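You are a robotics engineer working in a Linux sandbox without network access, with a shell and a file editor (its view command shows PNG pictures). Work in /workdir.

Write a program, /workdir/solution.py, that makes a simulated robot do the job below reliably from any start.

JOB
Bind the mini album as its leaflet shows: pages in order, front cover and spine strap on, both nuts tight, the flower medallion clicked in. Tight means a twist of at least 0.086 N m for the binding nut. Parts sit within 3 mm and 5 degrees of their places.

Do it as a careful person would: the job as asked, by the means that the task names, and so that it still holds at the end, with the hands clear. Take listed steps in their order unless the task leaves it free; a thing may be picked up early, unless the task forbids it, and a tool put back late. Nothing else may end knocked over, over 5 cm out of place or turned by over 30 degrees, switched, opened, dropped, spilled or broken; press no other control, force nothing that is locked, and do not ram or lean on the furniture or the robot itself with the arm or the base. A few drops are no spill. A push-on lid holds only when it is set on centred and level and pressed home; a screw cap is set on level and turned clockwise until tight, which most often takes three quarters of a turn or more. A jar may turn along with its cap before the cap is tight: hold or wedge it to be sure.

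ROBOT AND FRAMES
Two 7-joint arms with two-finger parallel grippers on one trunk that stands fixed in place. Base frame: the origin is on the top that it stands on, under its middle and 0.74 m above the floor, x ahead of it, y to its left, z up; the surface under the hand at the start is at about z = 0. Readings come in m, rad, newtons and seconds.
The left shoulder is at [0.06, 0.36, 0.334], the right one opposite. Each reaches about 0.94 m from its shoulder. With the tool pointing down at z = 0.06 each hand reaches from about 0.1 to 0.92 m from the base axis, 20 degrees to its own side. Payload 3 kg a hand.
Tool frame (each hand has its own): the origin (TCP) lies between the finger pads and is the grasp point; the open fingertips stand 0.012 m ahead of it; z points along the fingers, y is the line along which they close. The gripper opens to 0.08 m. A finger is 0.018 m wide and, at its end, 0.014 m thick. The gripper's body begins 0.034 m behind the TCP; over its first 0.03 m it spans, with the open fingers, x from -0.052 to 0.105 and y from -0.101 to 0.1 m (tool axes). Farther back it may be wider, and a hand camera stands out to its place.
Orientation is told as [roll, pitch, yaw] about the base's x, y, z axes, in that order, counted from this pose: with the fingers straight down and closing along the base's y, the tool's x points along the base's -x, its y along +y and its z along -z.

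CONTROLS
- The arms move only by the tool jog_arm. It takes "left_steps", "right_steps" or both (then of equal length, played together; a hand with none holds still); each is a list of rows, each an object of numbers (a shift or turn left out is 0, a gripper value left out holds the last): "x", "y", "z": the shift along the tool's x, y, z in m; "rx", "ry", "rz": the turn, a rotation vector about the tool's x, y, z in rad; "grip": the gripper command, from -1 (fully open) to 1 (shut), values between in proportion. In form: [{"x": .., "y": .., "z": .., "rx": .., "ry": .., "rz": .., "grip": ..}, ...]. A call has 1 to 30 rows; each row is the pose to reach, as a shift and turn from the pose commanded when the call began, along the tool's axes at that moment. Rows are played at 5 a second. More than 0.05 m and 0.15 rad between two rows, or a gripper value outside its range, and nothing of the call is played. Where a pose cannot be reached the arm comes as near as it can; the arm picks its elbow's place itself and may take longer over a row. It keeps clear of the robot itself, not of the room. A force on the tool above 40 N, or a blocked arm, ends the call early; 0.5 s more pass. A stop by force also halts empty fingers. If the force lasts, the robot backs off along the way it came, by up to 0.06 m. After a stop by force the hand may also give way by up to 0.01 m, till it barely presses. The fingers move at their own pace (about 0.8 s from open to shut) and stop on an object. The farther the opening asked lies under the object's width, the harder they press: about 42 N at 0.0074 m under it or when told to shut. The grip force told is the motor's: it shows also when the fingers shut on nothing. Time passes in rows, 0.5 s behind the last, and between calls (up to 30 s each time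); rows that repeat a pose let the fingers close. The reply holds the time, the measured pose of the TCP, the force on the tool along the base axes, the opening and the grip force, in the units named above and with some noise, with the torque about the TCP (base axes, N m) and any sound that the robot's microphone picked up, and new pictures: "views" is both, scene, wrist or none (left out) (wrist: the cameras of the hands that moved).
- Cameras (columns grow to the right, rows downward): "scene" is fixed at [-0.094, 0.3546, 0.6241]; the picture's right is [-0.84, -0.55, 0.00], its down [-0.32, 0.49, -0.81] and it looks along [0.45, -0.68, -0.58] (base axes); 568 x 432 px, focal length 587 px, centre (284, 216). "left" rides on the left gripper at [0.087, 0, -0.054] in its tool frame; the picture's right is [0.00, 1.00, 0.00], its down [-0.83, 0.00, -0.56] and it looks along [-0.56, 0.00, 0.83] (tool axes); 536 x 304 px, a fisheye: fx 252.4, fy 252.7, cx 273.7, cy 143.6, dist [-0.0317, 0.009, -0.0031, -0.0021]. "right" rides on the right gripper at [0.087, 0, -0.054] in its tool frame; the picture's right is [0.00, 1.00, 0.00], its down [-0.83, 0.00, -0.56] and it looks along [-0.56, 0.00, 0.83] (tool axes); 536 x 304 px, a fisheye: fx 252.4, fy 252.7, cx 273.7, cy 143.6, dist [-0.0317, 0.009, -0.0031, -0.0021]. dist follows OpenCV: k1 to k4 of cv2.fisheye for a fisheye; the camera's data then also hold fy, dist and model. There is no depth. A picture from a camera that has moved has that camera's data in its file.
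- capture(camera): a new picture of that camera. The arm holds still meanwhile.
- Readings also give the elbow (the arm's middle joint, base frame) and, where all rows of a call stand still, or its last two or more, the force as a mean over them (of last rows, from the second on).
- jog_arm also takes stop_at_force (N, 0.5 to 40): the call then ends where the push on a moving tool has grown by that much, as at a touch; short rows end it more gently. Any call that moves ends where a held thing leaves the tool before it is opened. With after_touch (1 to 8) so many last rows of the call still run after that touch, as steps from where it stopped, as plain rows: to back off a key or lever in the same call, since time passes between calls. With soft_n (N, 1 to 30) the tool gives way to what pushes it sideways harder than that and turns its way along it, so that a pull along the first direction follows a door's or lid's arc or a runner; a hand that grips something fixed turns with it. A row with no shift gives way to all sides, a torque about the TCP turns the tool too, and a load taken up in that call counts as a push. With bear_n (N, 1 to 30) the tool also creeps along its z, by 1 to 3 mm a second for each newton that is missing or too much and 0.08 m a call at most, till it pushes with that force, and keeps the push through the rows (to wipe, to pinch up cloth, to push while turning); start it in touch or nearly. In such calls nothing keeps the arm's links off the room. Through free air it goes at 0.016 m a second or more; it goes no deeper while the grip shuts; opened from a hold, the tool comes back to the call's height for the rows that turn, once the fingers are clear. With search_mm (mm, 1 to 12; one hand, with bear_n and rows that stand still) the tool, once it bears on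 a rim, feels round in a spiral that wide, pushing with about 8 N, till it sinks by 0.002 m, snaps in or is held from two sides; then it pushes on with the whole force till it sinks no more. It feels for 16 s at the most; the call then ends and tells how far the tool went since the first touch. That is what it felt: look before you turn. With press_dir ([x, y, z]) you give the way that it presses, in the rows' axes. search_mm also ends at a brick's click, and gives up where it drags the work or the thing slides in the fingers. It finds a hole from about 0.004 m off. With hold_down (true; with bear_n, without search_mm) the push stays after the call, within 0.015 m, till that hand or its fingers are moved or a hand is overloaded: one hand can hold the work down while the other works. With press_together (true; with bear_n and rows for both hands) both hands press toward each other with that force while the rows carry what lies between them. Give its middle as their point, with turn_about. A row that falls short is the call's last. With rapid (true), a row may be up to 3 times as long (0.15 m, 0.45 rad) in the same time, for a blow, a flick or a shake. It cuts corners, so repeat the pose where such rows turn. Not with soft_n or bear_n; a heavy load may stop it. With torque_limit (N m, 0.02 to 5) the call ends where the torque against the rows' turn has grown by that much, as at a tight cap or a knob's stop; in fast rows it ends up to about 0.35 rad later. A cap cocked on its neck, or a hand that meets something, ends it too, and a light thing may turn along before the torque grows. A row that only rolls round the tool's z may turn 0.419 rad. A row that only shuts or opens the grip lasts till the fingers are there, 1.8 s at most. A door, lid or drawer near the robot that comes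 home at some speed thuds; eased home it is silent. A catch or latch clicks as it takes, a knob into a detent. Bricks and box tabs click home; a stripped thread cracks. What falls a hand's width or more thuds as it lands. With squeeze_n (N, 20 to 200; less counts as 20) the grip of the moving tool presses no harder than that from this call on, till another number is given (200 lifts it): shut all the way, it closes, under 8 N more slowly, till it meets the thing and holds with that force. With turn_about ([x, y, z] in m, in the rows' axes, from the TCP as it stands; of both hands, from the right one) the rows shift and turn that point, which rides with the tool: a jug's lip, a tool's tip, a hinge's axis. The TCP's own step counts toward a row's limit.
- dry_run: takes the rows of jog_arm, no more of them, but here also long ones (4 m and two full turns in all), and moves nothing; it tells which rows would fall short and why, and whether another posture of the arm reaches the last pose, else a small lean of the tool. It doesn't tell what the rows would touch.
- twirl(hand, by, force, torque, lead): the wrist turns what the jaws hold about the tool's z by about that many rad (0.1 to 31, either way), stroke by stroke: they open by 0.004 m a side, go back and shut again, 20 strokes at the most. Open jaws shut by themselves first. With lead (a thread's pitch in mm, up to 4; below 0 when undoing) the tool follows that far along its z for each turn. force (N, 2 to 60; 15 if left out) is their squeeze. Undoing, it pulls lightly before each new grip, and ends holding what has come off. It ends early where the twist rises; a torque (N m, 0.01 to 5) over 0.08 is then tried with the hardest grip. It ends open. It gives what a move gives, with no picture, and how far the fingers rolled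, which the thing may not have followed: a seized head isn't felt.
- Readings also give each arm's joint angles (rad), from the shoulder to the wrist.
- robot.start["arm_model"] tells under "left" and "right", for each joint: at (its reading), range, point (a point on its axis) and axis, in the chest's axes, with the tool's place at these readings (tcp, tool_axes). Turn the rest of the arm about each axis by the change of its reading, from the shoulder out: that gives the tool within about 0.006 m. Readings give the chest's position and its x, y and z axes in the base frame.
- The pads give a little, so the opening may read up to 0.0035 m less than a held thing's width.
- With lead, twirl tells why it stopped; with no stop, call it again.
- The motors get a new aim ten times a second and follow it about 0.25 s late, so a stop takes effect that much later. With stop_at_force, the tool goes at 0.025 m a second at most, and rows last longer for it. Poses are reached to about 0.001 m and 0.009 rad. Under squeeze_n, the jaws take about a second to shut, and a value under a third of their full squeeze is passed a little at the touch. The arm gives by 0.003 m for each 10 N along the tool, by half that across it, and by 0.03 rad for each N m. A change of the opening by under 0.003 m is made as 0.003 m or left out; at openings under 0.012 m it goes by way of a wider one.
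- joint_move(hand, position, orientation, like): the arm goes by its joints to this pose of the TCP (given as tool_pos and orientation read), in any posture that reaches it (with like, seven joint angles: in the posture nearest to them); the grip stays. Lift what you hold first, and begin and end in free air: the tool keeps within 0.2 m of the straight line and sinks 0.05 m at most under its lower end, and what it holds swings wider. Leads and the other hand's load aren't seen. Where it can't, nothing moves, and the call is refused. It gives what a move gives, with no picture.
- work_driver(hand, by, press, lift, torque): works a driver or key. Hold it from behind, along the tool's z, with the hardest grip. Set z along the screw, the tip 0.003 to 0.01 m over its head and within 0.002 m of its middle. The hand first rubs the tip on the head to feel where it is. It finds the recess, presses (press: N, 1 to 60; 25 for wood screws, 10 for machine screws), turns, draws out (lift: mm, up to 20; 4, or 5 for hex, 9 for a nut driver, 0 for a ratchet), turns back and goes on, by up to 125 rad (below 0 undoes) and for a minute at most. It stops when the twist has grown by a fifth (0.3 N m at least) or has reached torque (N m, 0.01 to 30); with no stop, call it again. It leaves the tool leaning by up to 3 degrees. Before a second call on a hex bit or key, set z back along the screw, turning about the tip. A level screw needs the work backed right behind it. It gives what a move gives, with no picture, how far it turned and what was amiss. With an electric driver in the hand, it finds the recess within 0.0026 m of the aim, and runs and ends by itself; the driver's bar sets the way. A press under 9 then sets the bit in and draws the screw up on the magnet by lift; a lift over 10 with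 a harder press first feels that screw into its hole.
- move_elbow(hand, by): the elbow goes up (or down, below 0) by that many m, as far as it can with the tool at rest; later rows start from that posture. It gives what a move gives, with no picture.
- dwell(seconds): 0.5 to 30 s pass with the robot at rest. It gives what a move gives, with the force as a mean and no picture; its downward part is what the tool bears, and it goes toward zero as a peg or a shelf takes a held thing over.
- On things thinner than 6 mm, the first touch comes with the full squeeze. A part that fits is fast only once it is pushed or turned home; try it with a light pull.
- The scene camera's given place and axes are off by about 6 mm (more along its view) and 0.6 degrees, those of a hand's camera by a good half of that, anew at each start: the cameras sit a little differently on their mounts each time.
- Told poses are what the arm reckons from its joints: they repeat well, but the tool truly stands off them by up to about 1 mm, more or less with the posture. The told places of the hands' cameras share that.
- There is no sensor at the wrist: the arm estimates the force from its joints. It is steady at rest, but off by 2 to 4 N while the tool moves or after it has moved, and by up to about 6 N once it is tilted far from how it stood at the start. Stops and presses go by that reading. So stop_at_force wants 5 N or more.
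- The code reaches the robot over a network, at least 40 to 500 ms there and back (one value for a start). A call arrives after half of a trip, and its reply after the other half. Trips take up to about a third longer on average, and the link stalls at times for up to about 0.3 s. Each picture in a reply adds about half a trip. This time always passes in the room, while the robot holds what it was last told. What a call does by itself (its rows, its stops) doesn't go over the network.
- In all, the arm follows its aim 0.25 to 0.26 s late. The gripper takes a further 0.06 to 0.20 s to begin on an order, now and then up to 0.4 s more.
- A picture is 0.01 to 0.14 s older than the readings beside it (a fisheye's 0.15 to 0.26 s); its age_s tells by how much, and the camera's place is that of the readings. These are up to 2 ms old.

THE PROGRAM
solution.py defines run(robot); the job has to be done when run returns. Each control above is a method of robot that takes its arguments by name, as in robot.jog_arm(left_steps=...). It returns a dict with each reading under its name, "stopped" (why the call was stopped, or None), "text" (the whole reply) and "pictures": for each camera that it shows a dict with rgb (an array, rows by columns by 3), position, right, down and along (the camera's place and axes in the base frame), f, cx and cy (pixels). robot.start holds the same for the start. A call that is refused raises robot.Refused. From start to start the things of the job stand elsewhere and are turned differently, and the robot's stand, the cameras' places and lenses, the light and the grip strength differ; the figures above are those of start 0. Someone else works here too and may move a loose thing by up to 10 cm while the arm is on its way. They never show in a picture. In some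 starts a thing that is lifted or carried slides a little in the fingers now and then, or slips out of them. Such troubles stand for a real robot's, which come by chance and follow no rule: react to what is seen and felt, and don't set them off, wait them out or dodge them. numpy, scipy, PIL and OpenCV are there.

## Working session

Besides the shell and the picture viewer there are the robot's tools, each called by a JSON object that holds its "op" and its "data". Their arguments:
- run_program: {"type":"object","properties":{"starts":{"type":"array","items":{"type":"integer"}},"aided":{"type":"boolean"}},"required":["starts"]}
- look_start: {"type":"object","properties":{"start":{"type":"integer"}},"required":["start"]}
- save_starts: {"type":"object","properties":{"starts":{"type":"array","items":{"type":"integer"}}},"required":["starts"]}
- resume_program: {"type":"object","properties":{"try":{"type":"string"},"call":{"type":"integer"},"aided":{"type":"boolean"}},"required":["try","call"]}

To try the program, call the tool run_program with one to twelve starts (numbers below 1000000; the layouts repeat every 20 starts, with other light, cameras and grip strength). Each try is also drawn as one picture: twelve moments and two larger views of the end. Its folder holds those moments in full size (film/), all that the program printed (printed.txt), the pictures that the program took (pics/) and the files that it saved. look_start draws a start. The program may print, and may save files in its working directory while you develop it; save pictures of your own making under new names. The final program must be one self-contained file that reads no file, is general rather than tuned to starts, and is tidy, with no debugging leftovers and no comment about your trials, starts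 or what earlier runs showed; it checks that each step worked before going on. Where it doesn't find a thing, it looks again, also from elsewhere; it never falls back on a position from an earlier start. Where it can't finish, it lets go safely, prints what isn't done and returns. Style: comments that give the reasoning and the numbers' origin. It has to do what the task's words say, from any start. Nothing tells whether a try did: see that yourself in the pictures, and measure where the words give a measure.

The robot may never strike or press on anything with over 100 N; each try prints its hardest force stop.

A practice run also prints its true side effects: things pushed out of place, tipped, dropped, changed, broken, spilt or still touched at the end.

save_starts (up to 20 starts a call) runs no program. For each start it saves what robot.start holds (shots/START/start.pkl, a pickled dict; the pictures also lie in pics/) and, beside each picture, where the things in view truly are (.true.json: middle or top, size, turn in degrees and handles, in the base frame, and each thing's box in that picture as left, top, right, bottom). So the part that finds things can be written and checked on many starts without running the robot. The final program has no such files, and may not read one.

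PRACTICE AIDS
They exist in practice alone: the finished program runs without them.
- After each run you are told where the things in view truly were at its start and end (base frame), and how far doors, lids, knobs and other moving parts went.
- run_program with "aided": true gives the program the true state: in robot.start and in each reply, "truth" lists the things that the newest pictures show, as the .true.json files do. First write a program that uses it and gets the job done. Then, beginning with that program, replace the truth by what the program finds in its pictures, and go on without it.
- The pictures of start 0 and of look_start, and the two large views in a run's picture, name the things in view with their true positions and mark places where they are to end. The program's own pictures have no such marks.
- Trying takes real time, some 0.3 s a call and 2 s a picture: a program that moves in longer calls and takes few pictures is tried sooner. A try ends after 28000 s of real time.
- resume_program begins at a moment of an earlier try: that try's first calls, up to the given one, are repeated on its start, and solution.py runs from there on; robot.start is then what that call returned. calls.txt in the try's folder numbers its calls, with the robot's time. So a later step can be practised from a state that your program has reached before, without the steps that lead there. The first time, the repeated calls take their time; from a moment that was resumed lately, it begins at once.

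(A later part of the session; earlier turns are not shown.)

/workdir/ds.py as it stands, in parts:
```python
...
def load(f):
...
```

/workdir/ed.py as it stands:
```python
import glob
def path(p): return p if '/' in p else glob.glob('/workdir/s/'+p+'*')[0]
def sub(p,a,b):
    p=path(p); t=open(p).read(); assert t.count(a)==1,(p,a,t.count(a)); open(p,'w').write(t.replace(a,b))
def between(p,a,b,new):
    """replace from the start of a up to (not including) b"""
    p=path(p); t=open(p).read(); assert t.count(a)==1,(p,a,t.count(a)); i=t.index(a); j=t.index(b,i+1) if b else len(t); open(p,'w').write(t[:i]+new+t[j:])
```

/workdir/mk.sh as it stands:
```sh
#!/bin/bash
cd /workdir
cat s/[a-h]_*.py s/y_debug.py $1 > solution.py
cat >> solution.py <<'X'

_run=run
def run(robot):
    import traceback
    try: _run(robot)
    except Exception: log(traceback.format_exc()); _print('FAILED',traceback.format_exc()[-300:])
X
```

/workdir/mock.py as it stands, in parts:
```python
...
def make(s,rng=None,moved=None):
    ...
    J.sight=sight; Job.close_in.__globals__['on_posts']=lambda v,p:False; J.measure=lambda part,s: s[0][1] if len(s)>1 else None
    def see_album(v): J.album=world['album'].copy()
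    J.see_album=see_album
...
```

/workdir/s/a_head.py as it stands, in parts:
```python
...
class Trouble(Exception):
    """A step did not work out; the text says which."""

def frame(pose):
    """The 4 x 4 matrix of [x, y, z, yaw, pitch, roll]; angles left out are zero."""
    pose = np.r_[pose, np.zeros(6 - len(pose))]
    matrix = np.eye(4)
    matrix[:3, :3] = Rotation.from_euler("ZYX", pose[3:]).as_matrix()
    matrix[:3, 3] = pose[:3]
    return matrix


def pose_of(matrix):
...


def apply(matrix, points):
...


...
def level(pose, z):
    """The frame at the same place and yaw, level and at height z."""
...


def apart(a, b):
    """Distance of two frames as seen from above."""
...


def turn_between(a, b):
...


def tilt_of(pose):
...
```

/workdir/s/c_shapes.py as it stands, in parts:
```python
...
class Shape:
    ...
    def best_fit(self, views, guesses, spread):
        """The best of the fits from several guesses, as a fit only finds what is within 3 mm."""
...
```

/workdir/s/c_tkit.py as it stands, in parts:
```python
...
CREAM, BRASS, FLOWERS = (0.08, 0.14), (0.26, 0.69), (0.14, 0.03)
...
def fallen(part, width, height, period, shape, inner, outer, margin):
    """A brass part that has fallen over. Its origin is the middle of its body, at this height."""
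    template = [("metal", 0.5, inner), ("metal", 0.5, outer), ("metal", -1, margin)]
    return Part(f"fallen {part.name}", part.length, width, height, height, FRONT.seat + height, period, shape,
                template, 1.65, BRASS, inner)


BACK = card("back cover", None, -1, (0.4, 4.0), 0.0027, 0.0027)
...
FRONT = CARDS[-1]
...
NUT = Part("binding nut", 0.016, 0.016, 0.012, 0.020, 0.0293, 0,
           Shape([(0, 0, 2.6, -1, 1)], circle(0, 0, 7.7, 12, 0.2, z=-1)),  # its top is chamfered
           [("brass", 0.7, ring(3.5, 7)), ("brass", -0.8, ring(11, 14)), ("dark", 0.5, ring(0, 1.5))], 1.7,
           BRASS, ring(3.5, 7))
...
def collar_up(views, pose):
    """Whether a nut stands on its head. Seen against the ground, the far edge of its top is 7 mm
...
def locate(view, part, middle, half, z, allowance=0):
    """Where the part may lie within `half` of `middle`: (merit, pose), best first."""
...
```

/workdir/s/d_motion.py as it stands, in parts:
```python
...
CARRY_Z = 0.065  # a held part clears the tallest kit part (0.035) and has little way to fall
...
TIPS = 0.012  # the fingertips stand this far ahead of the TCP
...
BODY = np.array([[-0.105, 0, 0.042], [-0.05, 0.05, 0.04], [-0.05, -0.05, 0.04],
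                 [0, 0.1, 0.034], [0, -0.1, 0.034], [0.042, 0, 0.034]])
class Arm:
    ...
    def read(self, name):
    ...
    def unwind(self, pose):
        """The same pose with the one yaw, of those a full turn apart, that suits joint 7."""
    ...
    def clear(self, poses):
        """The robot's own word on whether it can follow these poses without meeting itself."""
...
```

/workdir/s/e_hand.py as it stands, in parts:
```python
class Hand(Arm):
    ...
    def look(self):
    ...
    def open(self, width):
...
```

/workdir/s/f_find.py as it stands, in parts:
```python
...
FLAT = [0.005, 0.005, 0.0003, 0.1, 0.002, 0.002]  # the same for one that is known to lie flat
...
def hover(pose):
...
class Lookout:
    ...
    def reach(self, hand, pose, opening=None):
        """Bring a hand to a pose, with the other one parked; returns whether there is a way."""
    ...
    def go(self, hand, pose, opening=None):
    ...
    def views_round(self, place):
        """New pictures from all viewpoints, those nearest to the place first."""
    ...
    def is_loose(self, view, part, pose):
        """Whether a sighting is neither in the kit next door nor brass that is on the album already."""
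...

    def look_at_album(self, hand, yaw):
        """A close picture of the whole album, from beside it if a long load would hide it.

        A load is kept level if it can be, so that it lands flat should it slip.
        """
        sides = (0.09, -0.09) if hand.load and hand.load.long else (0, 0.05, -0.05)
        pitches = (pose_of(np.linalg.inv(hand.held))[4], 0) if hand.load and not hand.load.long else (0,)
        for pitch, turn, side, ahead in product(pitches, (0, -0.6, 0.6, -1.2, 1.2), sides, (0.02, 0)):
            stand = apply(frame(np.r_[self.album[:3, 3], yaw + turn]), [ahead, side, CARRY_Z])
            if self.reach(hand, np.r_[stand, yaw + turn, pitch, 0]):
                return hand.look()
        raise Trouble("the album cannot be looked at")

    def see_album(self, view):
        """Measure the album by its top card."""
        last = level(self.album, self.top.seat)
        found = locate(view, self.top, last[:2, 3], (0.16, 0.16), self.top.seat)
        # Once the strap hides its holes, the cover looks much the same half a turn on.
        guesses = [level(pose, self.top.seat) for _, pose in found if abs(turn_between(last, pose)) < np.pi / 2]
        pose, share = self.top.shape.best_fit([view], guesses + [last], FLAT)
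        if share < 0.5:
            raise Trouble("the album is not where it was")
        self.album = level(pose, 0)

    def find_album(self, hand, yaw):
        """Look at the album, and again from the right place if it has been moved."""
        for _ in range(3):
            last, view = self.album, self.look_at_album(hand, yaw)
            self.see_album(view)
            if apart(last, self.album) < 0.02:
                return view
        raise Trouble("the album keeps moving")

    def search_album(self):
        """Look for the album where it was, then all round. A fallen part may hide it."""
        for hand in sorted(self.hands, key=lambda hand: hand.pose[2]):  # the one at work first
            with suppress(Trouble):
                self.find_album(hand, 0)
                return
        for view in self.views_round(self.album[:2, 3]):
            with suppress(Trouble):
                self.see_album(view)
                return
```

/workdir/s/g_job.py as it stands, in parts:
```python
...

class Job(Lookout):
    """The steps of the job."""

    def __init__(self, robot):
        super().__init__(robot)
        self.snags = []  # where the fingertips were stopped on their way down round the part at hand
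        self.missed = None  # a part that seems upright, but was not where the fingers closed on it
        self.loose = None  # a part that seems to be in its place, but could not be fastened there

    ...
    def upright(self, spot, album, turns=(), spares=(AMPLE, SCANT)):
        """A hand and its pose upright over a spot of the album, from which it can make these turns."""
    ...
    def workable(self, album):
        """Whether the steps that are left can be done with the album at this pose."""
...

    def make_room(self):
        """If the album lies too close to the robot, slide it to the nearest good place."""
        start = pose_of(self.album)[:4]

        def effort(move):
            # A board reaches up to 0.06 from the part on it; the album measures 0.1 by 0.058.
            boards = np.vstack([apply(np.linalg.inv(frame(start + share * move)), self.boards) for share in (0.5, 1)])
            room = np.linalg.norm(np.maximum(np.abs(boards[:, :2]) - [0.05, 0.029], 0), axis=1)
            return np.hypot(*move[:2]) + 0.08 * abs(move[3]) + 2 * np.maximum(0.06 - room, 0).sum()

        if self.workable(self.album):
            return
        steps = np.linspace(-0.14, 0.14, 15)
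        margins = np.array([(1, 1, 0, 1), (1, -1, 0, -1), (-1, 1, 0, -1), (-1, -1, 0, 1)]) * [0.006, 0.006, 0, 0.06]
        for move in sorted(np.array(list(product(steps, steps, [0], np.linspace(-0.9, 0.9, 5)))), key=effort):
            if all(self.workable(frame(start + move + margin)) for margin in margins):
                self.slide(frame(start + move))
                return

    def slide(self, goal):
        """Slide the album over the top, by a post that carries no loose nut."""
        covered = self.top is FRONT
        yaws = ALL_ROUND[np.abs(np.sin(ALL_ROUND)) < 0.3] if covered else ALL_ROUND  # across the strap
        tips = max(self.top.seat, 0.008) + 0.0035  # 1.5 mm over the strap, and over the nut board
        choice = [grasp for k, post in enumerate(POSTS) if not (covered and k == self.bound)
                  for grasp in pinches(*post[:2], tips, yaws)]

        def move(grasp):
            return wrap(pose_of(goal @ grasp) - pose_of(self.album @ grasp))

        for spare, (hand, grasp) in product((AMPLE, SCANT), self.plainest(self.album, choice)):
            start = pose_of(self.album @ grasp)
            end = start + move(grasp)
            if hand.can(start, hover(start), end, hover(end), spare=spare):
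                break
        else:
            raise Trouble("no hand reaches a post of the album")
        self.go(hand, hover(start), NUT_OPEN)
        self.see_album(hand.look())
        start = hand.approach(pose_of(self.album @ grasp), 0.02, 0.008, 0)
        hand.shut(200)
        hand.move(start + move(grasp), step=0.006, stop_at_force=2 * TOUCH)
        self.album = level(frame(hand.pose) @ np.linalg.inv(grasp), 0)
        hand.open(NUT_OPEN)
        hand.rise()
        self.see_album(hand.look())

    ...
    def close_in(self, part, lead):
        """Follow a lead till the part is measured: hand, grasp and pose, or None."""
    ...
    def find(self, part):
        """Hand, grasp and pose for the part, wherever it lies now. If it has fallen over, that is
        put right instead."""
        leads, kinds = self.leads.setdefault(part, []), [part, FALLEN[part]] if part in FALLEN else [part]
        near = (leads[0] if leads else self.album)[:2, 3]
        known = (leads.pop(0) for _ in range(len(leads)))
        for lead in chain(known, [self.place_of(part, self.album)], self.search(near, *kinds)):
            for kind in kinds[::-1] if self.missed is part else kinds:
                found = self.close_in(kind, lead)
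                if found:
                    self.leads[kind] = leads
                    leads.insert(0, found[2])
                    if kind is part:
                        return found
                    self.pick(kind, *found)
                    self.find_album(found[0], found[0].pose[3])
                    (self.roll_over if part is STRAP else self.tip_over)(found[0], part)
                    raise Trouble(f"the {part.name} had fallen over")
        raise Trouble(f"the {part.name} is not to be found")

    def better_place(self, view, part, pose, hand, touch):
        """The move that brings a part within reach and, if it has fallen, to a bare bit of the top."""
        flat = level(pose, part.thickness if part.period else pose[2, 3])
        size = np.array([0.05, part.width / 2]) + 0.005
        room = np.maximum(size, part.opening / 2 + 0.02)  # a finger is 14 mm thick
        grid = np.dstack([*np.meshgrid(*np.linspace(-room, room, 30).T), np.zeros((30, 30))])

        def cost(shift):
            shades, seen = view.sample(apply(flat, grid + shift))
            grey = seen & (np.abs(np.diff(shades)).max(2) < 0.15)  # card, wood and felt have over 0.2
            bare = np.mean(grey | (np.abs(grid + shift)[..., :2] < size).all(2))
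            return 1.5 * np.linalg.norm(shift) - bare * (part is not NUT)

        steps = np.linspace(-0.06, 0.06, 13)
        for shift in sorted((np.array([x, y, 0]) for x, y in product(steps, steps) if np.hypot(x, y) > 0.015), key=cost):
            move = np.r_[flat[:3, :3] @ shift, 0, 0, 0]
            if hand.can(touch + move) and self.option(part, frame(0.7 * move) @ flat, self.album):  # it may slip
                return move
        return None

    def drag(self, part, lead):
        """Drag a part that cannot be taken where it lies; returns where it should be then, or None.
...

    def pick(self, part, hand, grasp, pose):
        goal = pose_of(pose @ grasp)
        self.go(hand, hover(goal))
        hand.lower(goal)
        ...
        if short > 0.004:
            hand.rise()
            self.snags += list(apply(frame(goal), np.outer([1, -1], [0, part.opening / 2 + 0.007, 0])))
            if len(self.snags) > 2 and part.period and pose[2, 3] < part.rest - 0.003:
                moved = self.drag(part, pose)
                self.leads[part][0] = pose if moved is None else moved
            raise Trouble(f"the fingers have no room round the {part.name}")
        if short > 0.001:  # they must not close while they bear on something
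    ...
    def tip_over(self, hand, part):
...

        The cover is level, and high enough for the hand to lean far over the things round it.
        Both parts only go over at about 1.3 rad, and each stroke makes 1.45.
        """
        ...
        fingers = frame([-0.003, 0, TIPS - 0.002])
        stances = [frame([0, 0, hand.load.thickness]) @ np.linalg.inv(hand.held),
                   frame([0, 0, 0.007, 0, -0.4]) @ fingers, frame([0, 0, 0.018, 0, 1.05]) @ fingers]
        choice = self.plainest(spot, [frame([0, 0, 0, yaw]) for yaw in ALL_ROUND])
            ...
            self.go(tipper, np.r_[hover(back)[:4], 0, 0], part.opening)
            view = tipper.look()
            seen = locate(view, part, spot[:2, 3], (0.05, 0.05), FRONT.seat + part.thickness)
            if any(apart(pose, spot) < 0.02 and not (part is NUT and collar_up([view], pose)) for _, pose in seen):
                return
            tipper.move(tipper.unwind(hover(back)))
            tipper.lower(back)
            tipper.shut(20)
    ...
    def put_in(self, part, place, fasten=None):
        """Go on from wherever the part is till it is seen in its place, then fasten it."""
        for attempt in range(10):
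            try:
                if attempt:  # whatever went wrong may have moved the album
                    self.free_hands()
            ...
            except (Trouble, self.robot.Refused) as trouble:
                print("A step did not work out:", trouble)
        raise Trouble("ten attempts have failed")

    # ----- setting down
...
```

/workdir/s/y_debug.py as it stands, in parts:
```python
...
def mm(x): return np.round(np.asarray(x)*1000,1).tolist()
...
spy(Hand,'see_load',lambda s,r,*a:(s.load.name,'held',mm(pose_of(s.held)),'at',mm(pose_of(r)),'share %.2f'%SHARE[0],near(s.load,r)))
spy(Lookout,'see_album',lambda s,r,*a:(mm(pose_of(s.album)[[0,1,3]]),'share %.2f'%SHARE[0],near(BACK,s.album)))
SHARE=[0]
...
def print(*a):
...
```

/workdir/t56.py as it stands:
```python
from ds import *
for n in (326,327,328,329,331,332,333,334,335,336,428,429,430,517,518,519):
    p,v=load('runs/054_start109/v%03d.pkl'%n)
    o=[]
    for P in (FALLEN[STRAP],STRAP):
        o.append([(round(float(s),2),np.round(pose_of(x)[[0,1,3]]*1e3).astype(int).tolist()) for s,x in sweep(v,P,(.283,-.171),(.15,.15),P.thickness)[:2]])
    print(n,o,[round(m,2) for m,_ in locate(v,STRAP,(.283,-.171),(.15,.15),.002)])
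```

View /tmp/o.png

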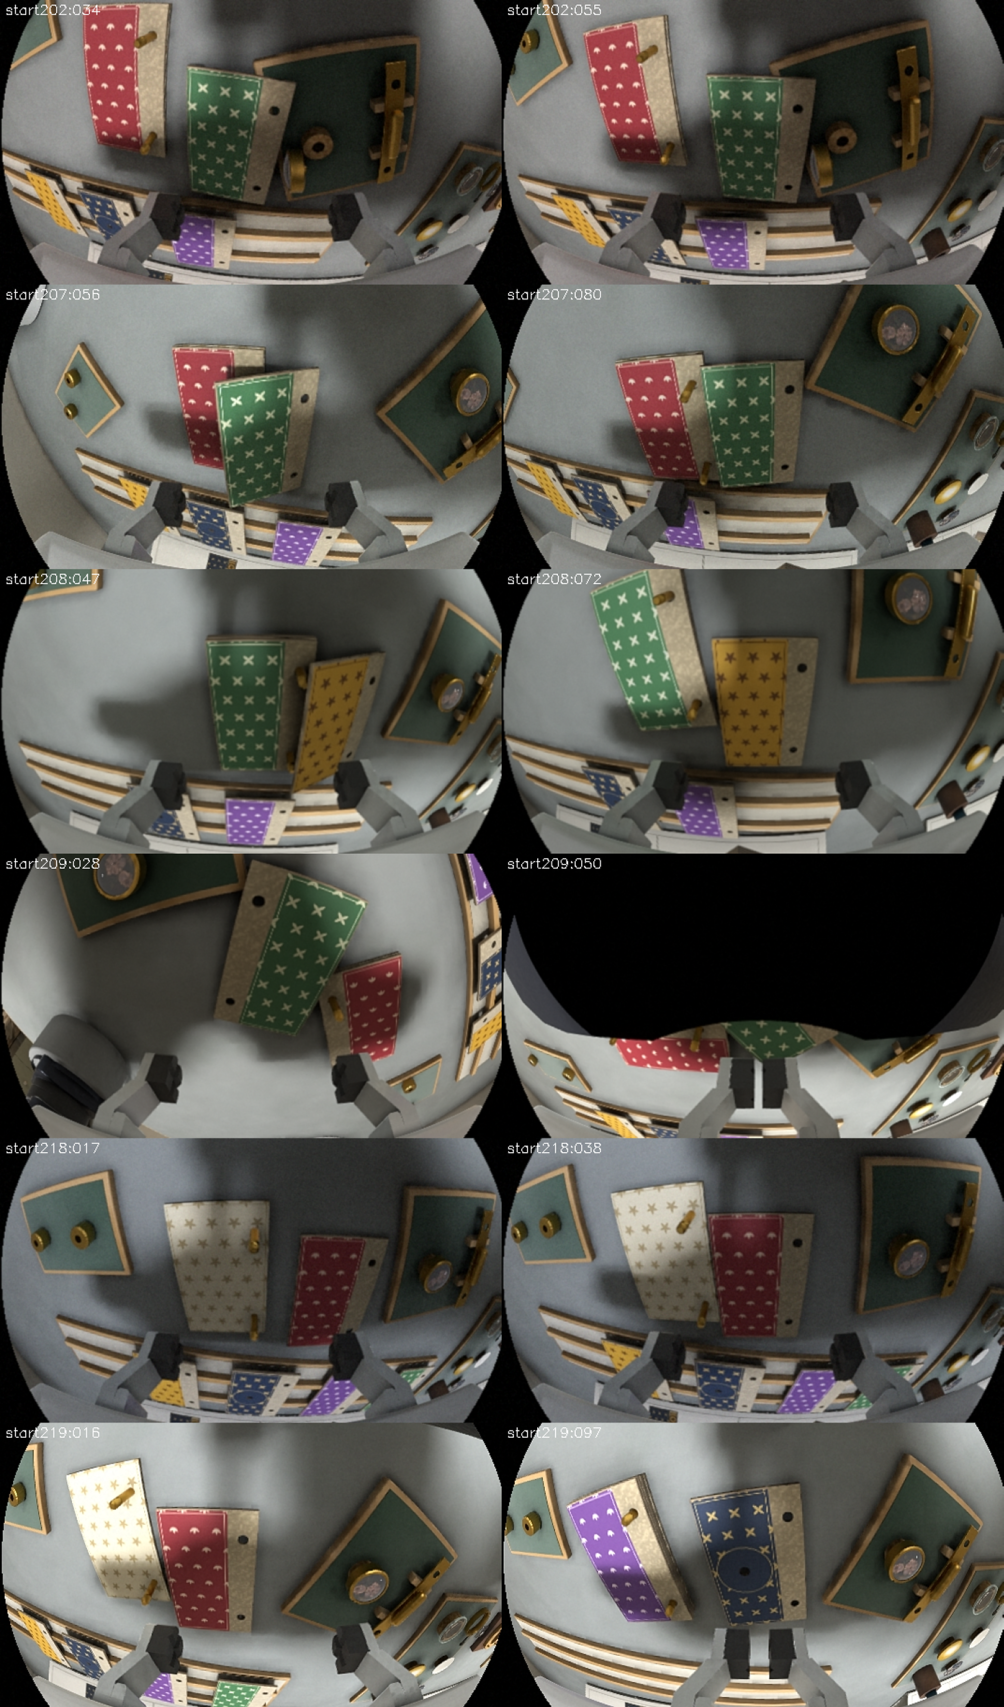

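```bash
cd /workdir
cat > /tmp/e.py <<'X'
from ed import *
sub('a_head','''def frame(pose):''','''class Missing(Trouble):
    """A part is not to be seen from any viewpoint."""


def frame(pose):''')
between('f_find','    def look_at_album','    def see_album','''    def album_views(self, hand, yaw):
        """Close pictures of the album, from the stands that the hand can reach.

        A long load hides what is under it, so the hand stands ahead of the album, or else beside
        it. A load is kept level if it can be, so that it lands flat should it slip.
        """
        long = hand.load and hand.load.long
        stands = [(0.05, 0)] if long else []
        stands += [(ahead, side) for side in ((0.09, -0.09) if long else (0, 0.05, -0.05)) for ahead in (0.02, 0)]
        pitches = (pose_of(np.linalg.inv(hand.held))[4], 0) if hand.load and not long else (0,)
        for pitch, turn, stand in product(pitches, (0, -0.6, 0.6, -1.2, 1.2), stands):
            place = apply(frame(np.r_[self.album[:3, 3], yaw + turn]), [*stand, CARRY_Z])
            if self.reach(hand, np.r_[place, yaw + turn, pitch, 0]):
                yield hand.look()

''')
between('f_find','    def see_album','    def search_album','''    def see_album(self, view):
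        """Measure the album by its top card; returns whether it shows in the picture."""
        last = level(self.album, self.top.seat)
        found = locate(view, self.top, last[:2, 3], (0.16, 0.16), self.top.seat)
        # Once the strap hides its holes, the cover looks much the same half a turn on.
        guesses = [level(pose, self.top.seat) for _, pose in found if abs(turn_between(last, pose)) < np.pi / 2]
        pose, share = self.top.shape.best_fit([view], guesses + [last], FLAT)
        if share > 0.5:
            self.album = level(pose, 0)
        return share > 0.5

    def find_album(self, hand, yaw):
        """Look at the album, and again if it does not show or has been moved."""
        for view in islice(self.album_views(hand, yaw), 3):
            last = self.album
            if self.see_album(view) and apart(last, self.album) < 0.02:
                return view
        raise Trouble("the album is not where it was")

''')
sub('f_find','''        for view in self.views_round(self.album[:2, 3]):
            with suppress(Trouble):
                self.see_album(view)
                return
''','''        for view in self.views_round(self.album[:2, 3]):
            if self.see_album(view):
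                return
''')
sub('g_job','''        self.see_album(hand.look())
        start = hand.approach''','''        if not self.see_album(hand.look()):
            raise Trouble("the album is not where it was")
        start = hand.approach''')
between('g_job','    def make_room','    def slide','''    def make_room(self, spots=()):
        """If the album lies too close to the robot, or on spots that the fingers need, slide it to
        the nearest good place."""
        start = pose_of(self.album)[:4]

        def effort(move):  # a board reaches up to 0.06 from the part on it
            room = np.array([clearance(frame(start + share * move), self.boards) for share in (0.5, 1)])
            return np.hypot(*move[:2]) + 0.08 * abs(move[3]) + 2 * np.maximum(0.06 - room, 0).sum()

        if self.workable(self.album) and not len(spots):
            return
        steps = np.linspace(-0.14, 0.14, 15)
        margins = np.array([(1, 1, 0, 1), (1, -1, 0, -1), (-1, 1, 0, -1), (-1, -1, 0, 1)]) * [0.006, 0.006, 0, 0.06]
        for move in sorted(np.array(list(product(steps, steps, [0], np.linspace(-0.9, 0.9, 5)))), key=effort):
            if (np.all(clearance(frame(start + move), spots) > 0.02)
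                    and all(self.workable(frame(start + move + margin)) for margin in margins)):
                self.slide(frame(start + move))
                return

''')
sub('g_job','''class Job(Lookout):''','''def clearance(album, points):
    """How far each point lies outside the outline of an album at this pose."""
    local = apply(np.linalg.inv(album), np.reshape(points, (-1, 3)))[:, :2]
    return np.linalg.norm(np.maximum(np.abs(local) - [BACK.length / 2, BACK.width / 2], 0), axis=1)


class Job(Lookout):''')
sub('g_job','''            self.snags += list(apply(frame(goal), np.outer([1, -1], [0, part.opening / 2 + 0.007, 0])))
            if len(self.snags) > 2 and part.period and pose[2, 3] < part.rest - 0.003:
                moved = self.drag(part, pose)
                self.leads[part][0] = pose if moved is None else moved
''','''            self.free_part(part, pose, apply(frame(goal), np.outer([1, -1], [0, part.opening / 2 + 0.007, 0])))
''')
sub('g_job','''    def pick(self, part, hand, grasp, pose):''','''    def free_part(self, part, pose, fingers):
        """The fingers were stopped at these two spots. First another grasp is tried. Then, round a
        long part that has fallen, the album is slid aside or the part is dragged clear."""
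        self.snags += list(fingers)
        if len(self.snags) == 2 or not part.long or self.in_rack(part, pose):
            return
        beside = clearance(self.album, pose[:3, 3])[0] > part.width / 2 - 0.005 and tilt_of(pose) < 0.13
        if beside and len(self.snags) == 4 and clearance(self.album, fingers).min() < 0.01:
            self.make_room(np.r_[fingers, [pose[:3, 3]]])
        else:
            moved = self.drag(part, pose)
            self.leads[part][0] = pose if moved is None else moved

    def pick(self, part, hand, grasp, pose):''')
sub('g_job',"not part.long or self.in_rack(part, pose):","not part.long or abs(pose[2, 3] - part.rest) < 0.003 and tilt_of(pose) < 0.05:")
t=open('s/g_job.py').read()
t=t.replace("part.thickness if part.period else pose[2, 3]","part.thickness if part.long else pose[2, 3]")
t=t.replace("size = np.array([0.05, part.width / 2]) + 0.005","size = np.array([part.length, part.width]) / 2 + 0.005")
open('s/g_job.py','w').write(t)
sub('g_job','''raise Trouble(f"the {part.name} is not to be found")''','''raise Missing(f"the {part.name} is not to be found")''')
sub('g_job','''        for attempt in range(10):
            try:
                if attempt:  # whatever''','''        failures = 0
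        while failures < 16:
            try:
                if failures:  # whatever''')
sub('g_job','''                print("A step did not work out:", trouble)
        raise Trouble("ten attempts have failed")''','''                print("A step did not work out:", trouble)
                failures += 6 if isinstance(trouble, Missing) else 1  # a search has looked everywhere
        raise Trouble("too many attempts have failed")''')
sub('g_job','''        Both parts only go over at about 1.3 rad, and each stroke makes 1.45.''','''        Both parts only go over at 1.3 to 1.45 rad, and each stroke makes 1.55.''')
sub('g_job','''frame([0, 0, 0.007, 0, -0.4]) @ fingers, frame([0, 0, 0.018, 0, 1.05]) @ fingers]''','''frame([0, 0, 0.007, 0, -0.42]) @ fingers, frame([0, 0, 0.021, 0, 1.13]) @ fingers]''')
sub('g_job','''            view = tipper.look()
            seen = locate(view, part, spot[:2, 3], (0.05, 0.05), FRONT.seat + part.thickness)
            if any(apart(pose, spot) < 0.02 and not (part is NUT and collar_up([view], pose)) for _, pose in seen):
                return
            tipper.move(tipper.unwind(hover(back)))
''','''            # In one picture a nut on its head, or the medallion on its edge, may seem upright.
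            seen = locate(tipper.look(), part, spot[:2, 3], (0.05, 0.05), FRONT.seat + part.thickness)
            found = seen and self.close_in(part, seen[0][1])
            if found and apart(found[2], spot) < 0.02:
                return
            self.go(tipper, hover(back), part.opening)
''')
sub('c_tkit','''                template, 1.65, BRASS, inner)''','''                template, 1.5 if part.long else 1.65, BRASS, inner)''')
sub('y_debug',"mm(pose_of(s.album)[[0,1,3]]),'share","r,mm(pose_of(s.album)[[0,1,3]]),'share")
X
PYTHONPATH=. python /tmp/e.py; python - <<'X'
from dev import *
f=frame([-0.003,0,TIPS-.002])
for z,p in ((.007,-.42),(.021,1.13),(.018,1.05)):
    T=frame([0,0,FRONT.seat])@frame([0,0,z,0,p])@f; print(apply(T,BODY)[:,2].min())
X
python t56.py | cut -c1-100; cat mock.py mockall.sh
```

```text
0.02574249596580646
0.019800956163152715
0.021363620309069315
326 [[(0.57, [283, -165, 1040]), (0.57, [292, -148, 1080])], [(0.88, [283, -174, 1080]), (0.77, [286
327 [[(0.59, [262, -202, 1000]), (0.58, [282, -169, 1040])], [(0.72, [276, -179, 920]), (0.72, [286,
328 [[(0.57, [264, -196, 960]), (0.57, [258, -204, 960])], [(0.81, [276, -178, 1000]), (0.81, [283, 
329 [[(0.85, [280, -173, 1000]), (0.62, [266, -200, 1200])], [(0.98, [280, -174, 1000]), (0.94, [287
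331 [[], [(0.81, [287, -162, 1080]), (0.75, [284, -178, 1160])]] []
332 [[(0.57, [281, -170, 1000]), (0.55, [287, -161, 1040])], [(0.65, [248, -227, 1120]), (0.65, [267
333 [[(0.87, [279, -172, 1080]), (0.72, [272, -187, 1120])], [(0.65, [290, -162, 1200]), (0.63, [241
334 [[(0.66, [281, -171, 1040]), (0.64, [261, -205, 1040])], [(0.75, [286, -165, 1120]), (0.74, [239
335 [[(0.5, [280, -171, 1000])], [(0.76, [280, -172, 1040]), (0.73, [285, -164, 1040])]] []
336 [[(0.88, [278, -173, 1040]), (0.76, [263, -204, 1120])], [(0.91, [280, -175, 1000]), (0.88, [287
428 [[(0.65, [264, -200, 1040]), (0.64, [279, -174, 1040])], [(0.81, [287, -162, 1120]), (0.77, [256
429 [[(0.57, [264, -196, 960]), (0.52, [279, -172, 1000])], [(0.83, [285, -164, 1000]), (0.81, [280,
430 [[(0.84, [281, -170, 1000]), (0.78, [263, -203, 1120])], [(0.91, [280, -175, 1000]), (0.78, [273
517 [[(0.55, [261, -205, 1040]), (0.55, [282, -169, 1040])], [(0.77, [286, -163, 1120]), (0.72, [229
518 [[(0.55, [276, -177, 1000]), (0.54, [271, -185, 920])], [(0.83, [285, -164, 1040]), (0.83, [267,
519 [[(0.84, [279, -173, 1040]), (0.76, [262, -204, 1120])], [(0.96, [279, -175, 1000]), (0.91, [285
"""offline run of the job's logic with perfect motion and sight; checks routes exist"""
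from t23 import *
import sys,copy
exec(open('s/h_run.py').read())
STAT={}
DRIFT=float(os.environ.get('DRIFT',0))
def drifted(h,pose,q):
    d=DRIFT*(1 if abs(q[1])<.25 else .3); wanted,free=frame(pose)[:3,:3]@TOOL_AXES,[0,1,3,4,5,6]; j=q.copy()
    for k in range(40):
        step3=np.clip(d-j[2],-.1,.1); j[2]+=step3; j[0]-=step3
        tcp,tool,axes,piv=h.forward(j); miss=np.r_[pose[:3]-tcp,Rotation.from_matrix(wanted@tool.T).as_rotvec()]
        if np.linalg.norm(miss)<.002 and step3==0: return j if np.all((j>h.limits[:,0])&(j<h.limits[:,1])) else q
        Jc=np.c_[np.cross(axes,tcp-piv),axes].T[:,free]; st=np.linalg.solve(Jc.T@Jc+1e-4*np.eye(6),Jc.T@miss); j[free]+=st*min(1,.3/abs(st).max())
    return q
def make(s,rng=None,moved=None):
    J=layout(s); W={p:[x.copy() for x in l] for p,l in J.leads.items()}; notes=[]; world=dict(album=J.album.copy(),turns=0)
    if moved: moved(W,world,J)
    robot=J.robot; robot.Refused=KeyError; robot.jog_arm=robot.joint_move=robot.move_elbow=None
    for h in J.hands: h.reading=copy.deepcopy({k:v for k,v in robot.start.items() if k!='pictures'}); h.reading.update(stopped=None,text='snap'*0); h.worst=0
    def drive(h,control,goal,**a):
        q=h.posture(np.array(goal)); r=h.reading; S=h.side+'_'
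        if q is None: notes.append('NOIK%s'%np.round(goal,2)); q=np.array(h.read('joint angles'))
        if DRIFT and 'like' not in a and goal[2]<.135: q=drifted(h,np.array(goal),q)
        r[S+'joint angles']=q; r[S+'tool_pos']=np.array(goal[:3]); r[S+'orientation']=wrap(np.array(goal[:2:-1])); h.pose=np.array(goal,float)
        STAT['elbow']=min(STAT.get('elbow',0),h.forward(q)[3][3,1])
        r[S+'contact_force']=[0,0,10*(goal[2]<.03)]
        if a.get('stop_at_force')==32: h.snapped=True
        for row in a.get(S+'steps',[]):
            if 'grip' in row:
                o=(1-row['grip'])*.04; r[S+'opening'],r[S+'finger_force']=o,0
                if o==0:
                    for p,l in W.items():
                        for x in l:
                            if gap(x[:2,3],goal)<.01 and abs(x[2,3]-goal[2])<.016 and (p is not FRONT and p not in CARDS or x[2,3]>.018 or gap(x[:2,3],world['album'][:2,3])>.02): r[S+'opening'],r[S+'finger_force']=p.width-MM,20; h.got=x
        return True
    for h in J.hands:
        h.drive=lambda c,g,h=h,**a: drive(h,c,g,**a); h.clear=lambda p:True
        h.look=lambda h=h: types.SimpleNamespace(hand=frame(h.pose),place=h.pose[:3])
        h.see_load=lambda v,st=None,h=h: frame(h.pose)@h.held
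        def let_go(z,h=h):
            p=h.load; Hand.let_go(h,z); h.got[:]=J.leads[p][0]; world['turns']=0
        h.let_go=let_go
        def travel(goal,opening=None,h=h):
            a=h.pose.copy(); r=Arm.travel(h,goal,opening)
            if not r and h.can(goal): notes.append('noroute %s %s>%s'%(h.side[0],np.round(a[:5],2).tolist(),np.round(goal[:5],2).tolist()))
            return r
        h.travel=travel
        def glide(goal,o,h=h):
            a=h.pose.copy(); r=Arm.glide(h,goal,o)
            if r and max(a[2],goal[2])>.13: notes.append('highglide %s %s>%s'%(h.side[0],np.round(a[:5],2).tolist(),np.round(goal[:5],2).tolist()))
            return r
        h.glide=glide
        def swing(goal,o,h=h):
            a=h.pose.copy(); r=Arm.swing(h,goal,o)
            if r and h.load: notes.append('loadswing %s %s %s>%s'%(h.side[0],h.load.name,np.round(a[:5],2).tolist(),np.round(goal[:5],2).tolist()))
            return r
        h.swing=swing
    def sight(view,part,lead):
        c=[x for x in W[part] if apart(x,lead)<.15 and J.is_loose(part,x)]
        return min(c,key=lambda x:apart(x,lead)).copy() if c else None
    J.sight=sight; Job.close_in.__globals__['on_posts']=lambda v,p:False; J.measure=lambda part,s: s[0][1] if len(s)>1 else None
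    def see_album(v): J.album=world['album'].copy()
    J.see_album=see_album
    J.scan=lambda views,part,z:[(2,views[0],x.copy()) for x in W[part]]
    def slide(goal):
        sv=J.see_album; first=[1]
        def sa(v):
            if first: first.pop(); sv(v)
        J.see_album=sa
        try: Job.slide(J,goal)
        finally: J.see_album=sv
        D=J.album@np.linalg.inv(world['album']); notes.append('slide %s'%np.round(pose_of(J.album)-pose_of(world['album']),2)[[0,1,3]].tolist())
        for l in W.values():
            for x in l:
                if apart(x,world['album'])<.045: x[:]=D@x
        world['album']=J.album.copy()
    J.slide=slide
    def see_swing(v):
        world['turns']+=1
        if world['turns']>3:
            for x in W[NUT]:
                if gap(x[:2,3],v.place)<.005: x[2,3]=NUT.seat
            return -.35*(world['turns']%2==0)
        return 0
    J.see_swing=see_swing
    def survey():
        rows=[h.row for h in J.hands]
        for h in J.hands: h.row=None
        for h in J.hands: h.park() or notes.append('nopark')
        n=len(list(J.look_round(J.left,LEFT_VIEWS)))
        for h in J.hands: h.row=rows[0]
        J.viewpoints[J.right]=np.add(RIGHT_VIEWS,[0,J.leads[CARDS[0]][0][1,3],0,0,0])
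        m=len(list(J.look_round(J.right,J.viewpoints[J.right])))
        if (n,m)!=(7,4): notes.append('views %d %d'%(n,m))
    J.survey=survey
    return J,notes
def play(s,moved=None):
    global Job,print
    J,notes=make(s,moved=moved); STAT.clear(); t=time.time(); G=run.__globals__; assert G is Job.put_in.__globals__ or 1
    import builtins
    Job.put_in.__globals__['print']=G['print']=lambda *a: notes.append(' '.join(map(str,a)))
    JJ=Job
    class F:
        slide=JJ.slide
        def __new__(c,r): return J
    G['Job']=F
    try: run(J.robot)
    finally: G['Job']=JJ; Job.put_in.__globals__['print']=G['print']=builtins.print
    if not all(h.pose[2]>.45 for h in J.hands): notes.append('NOT PARKED')
    return 'L%d %.0fs elbow %.3f '%(s,time.time()-t,STAT['elbow'])+' | '.join(dict.fromkeys(notes))
if __name__=='__main__':
    for s in map(int,sys.argv[1:]): print(play(s),flush=True)
export OMP_NUM_THREADS=1; (python mock.py 0 1 2 3 4 5 6 7 8 9 > /tmp/a.txt 2>&1 &  python mock.py 10 11 12 13 14 15 16 17 18 19 > /tmp/b.txt 2>&1; wait); cat /tmp/a.txt /tmp/b.txt | cut -c1-420 | grep -v "[0-9] The album is bound"
```

```bash
cd /workdir && cat > /tmp/e.py <<'X'
from ed import *
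sub('g_job','''        stances = [frame([0, 0, hand.load.thickness]) @ np.linalg.inv(hand.held),
                   frame([0, 0, 0.007, 0, -0.42]) @ fingers, frame([0, 0, 0.021, 0, 1.13]) @ fingers]''','''        lift, lean = (0.018, 1.05) if part is NUT else (0.023, 1.13)
        stances = [frame([0, 0, hand.load.thickness]) @ np.linalg.inv(hand.held),
                   frame([0, 0, 0.007, 0, -0.44]) @ fingers, frame([0, 0, lift, 0, lean]) @ fingers]''')
sub('g_job','''Both parts only go over at 1.3 to 1.45 rad, and each stroke makes 1.55.''','''A stroke has to make about 1.3 rad for the nut to go over, and 1.45 for the medallion.''')
sub('./mock.py','J.is_loose(part,x)','J.is_loose(view,part,x)')
sub('./mock.py',"def see_album(v): J.album=world['album'].copy()","def see_album(v): J.album=world['album'].copy(); return True")
sub('./mock.py',"            if first: first.pop(); sv(v)\n","            if first: first.pop(); sv(v)\n            return True\n")
sub('./mock.py',"place=h.pose[:3])","place=h.pose[:3]+[0,0,.05])")
sub('./mock.py',"J.sight=sight;","J.sight=sight; Job.close_in.__globals__['collar_up']=lambda v,p:False;")
X
PYTHONPATH=. python /tmp/e.py; time bash mockall.sh
```

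```text
L0 3s elbow -0.412 slide [0.02, -0.0, 0.0] | The album is bound.
L8 2s elbow -0.370 NOIK[ 0.27 -0.05  0.06 -1.17 -0.25  0.  ] | The album is bound.
L14 7s elbow -0.460 slide [0.1, 0.04, 0.0] | The album is bound.
real	0m26.692s
user	0m47.745s
sys	0m0.099s
```

```bash
cd /workdir && ./mk.sh s/z_0.py && python -m pyflakes solution.py 2>/dev/null | head
```

```text
(no output)
```

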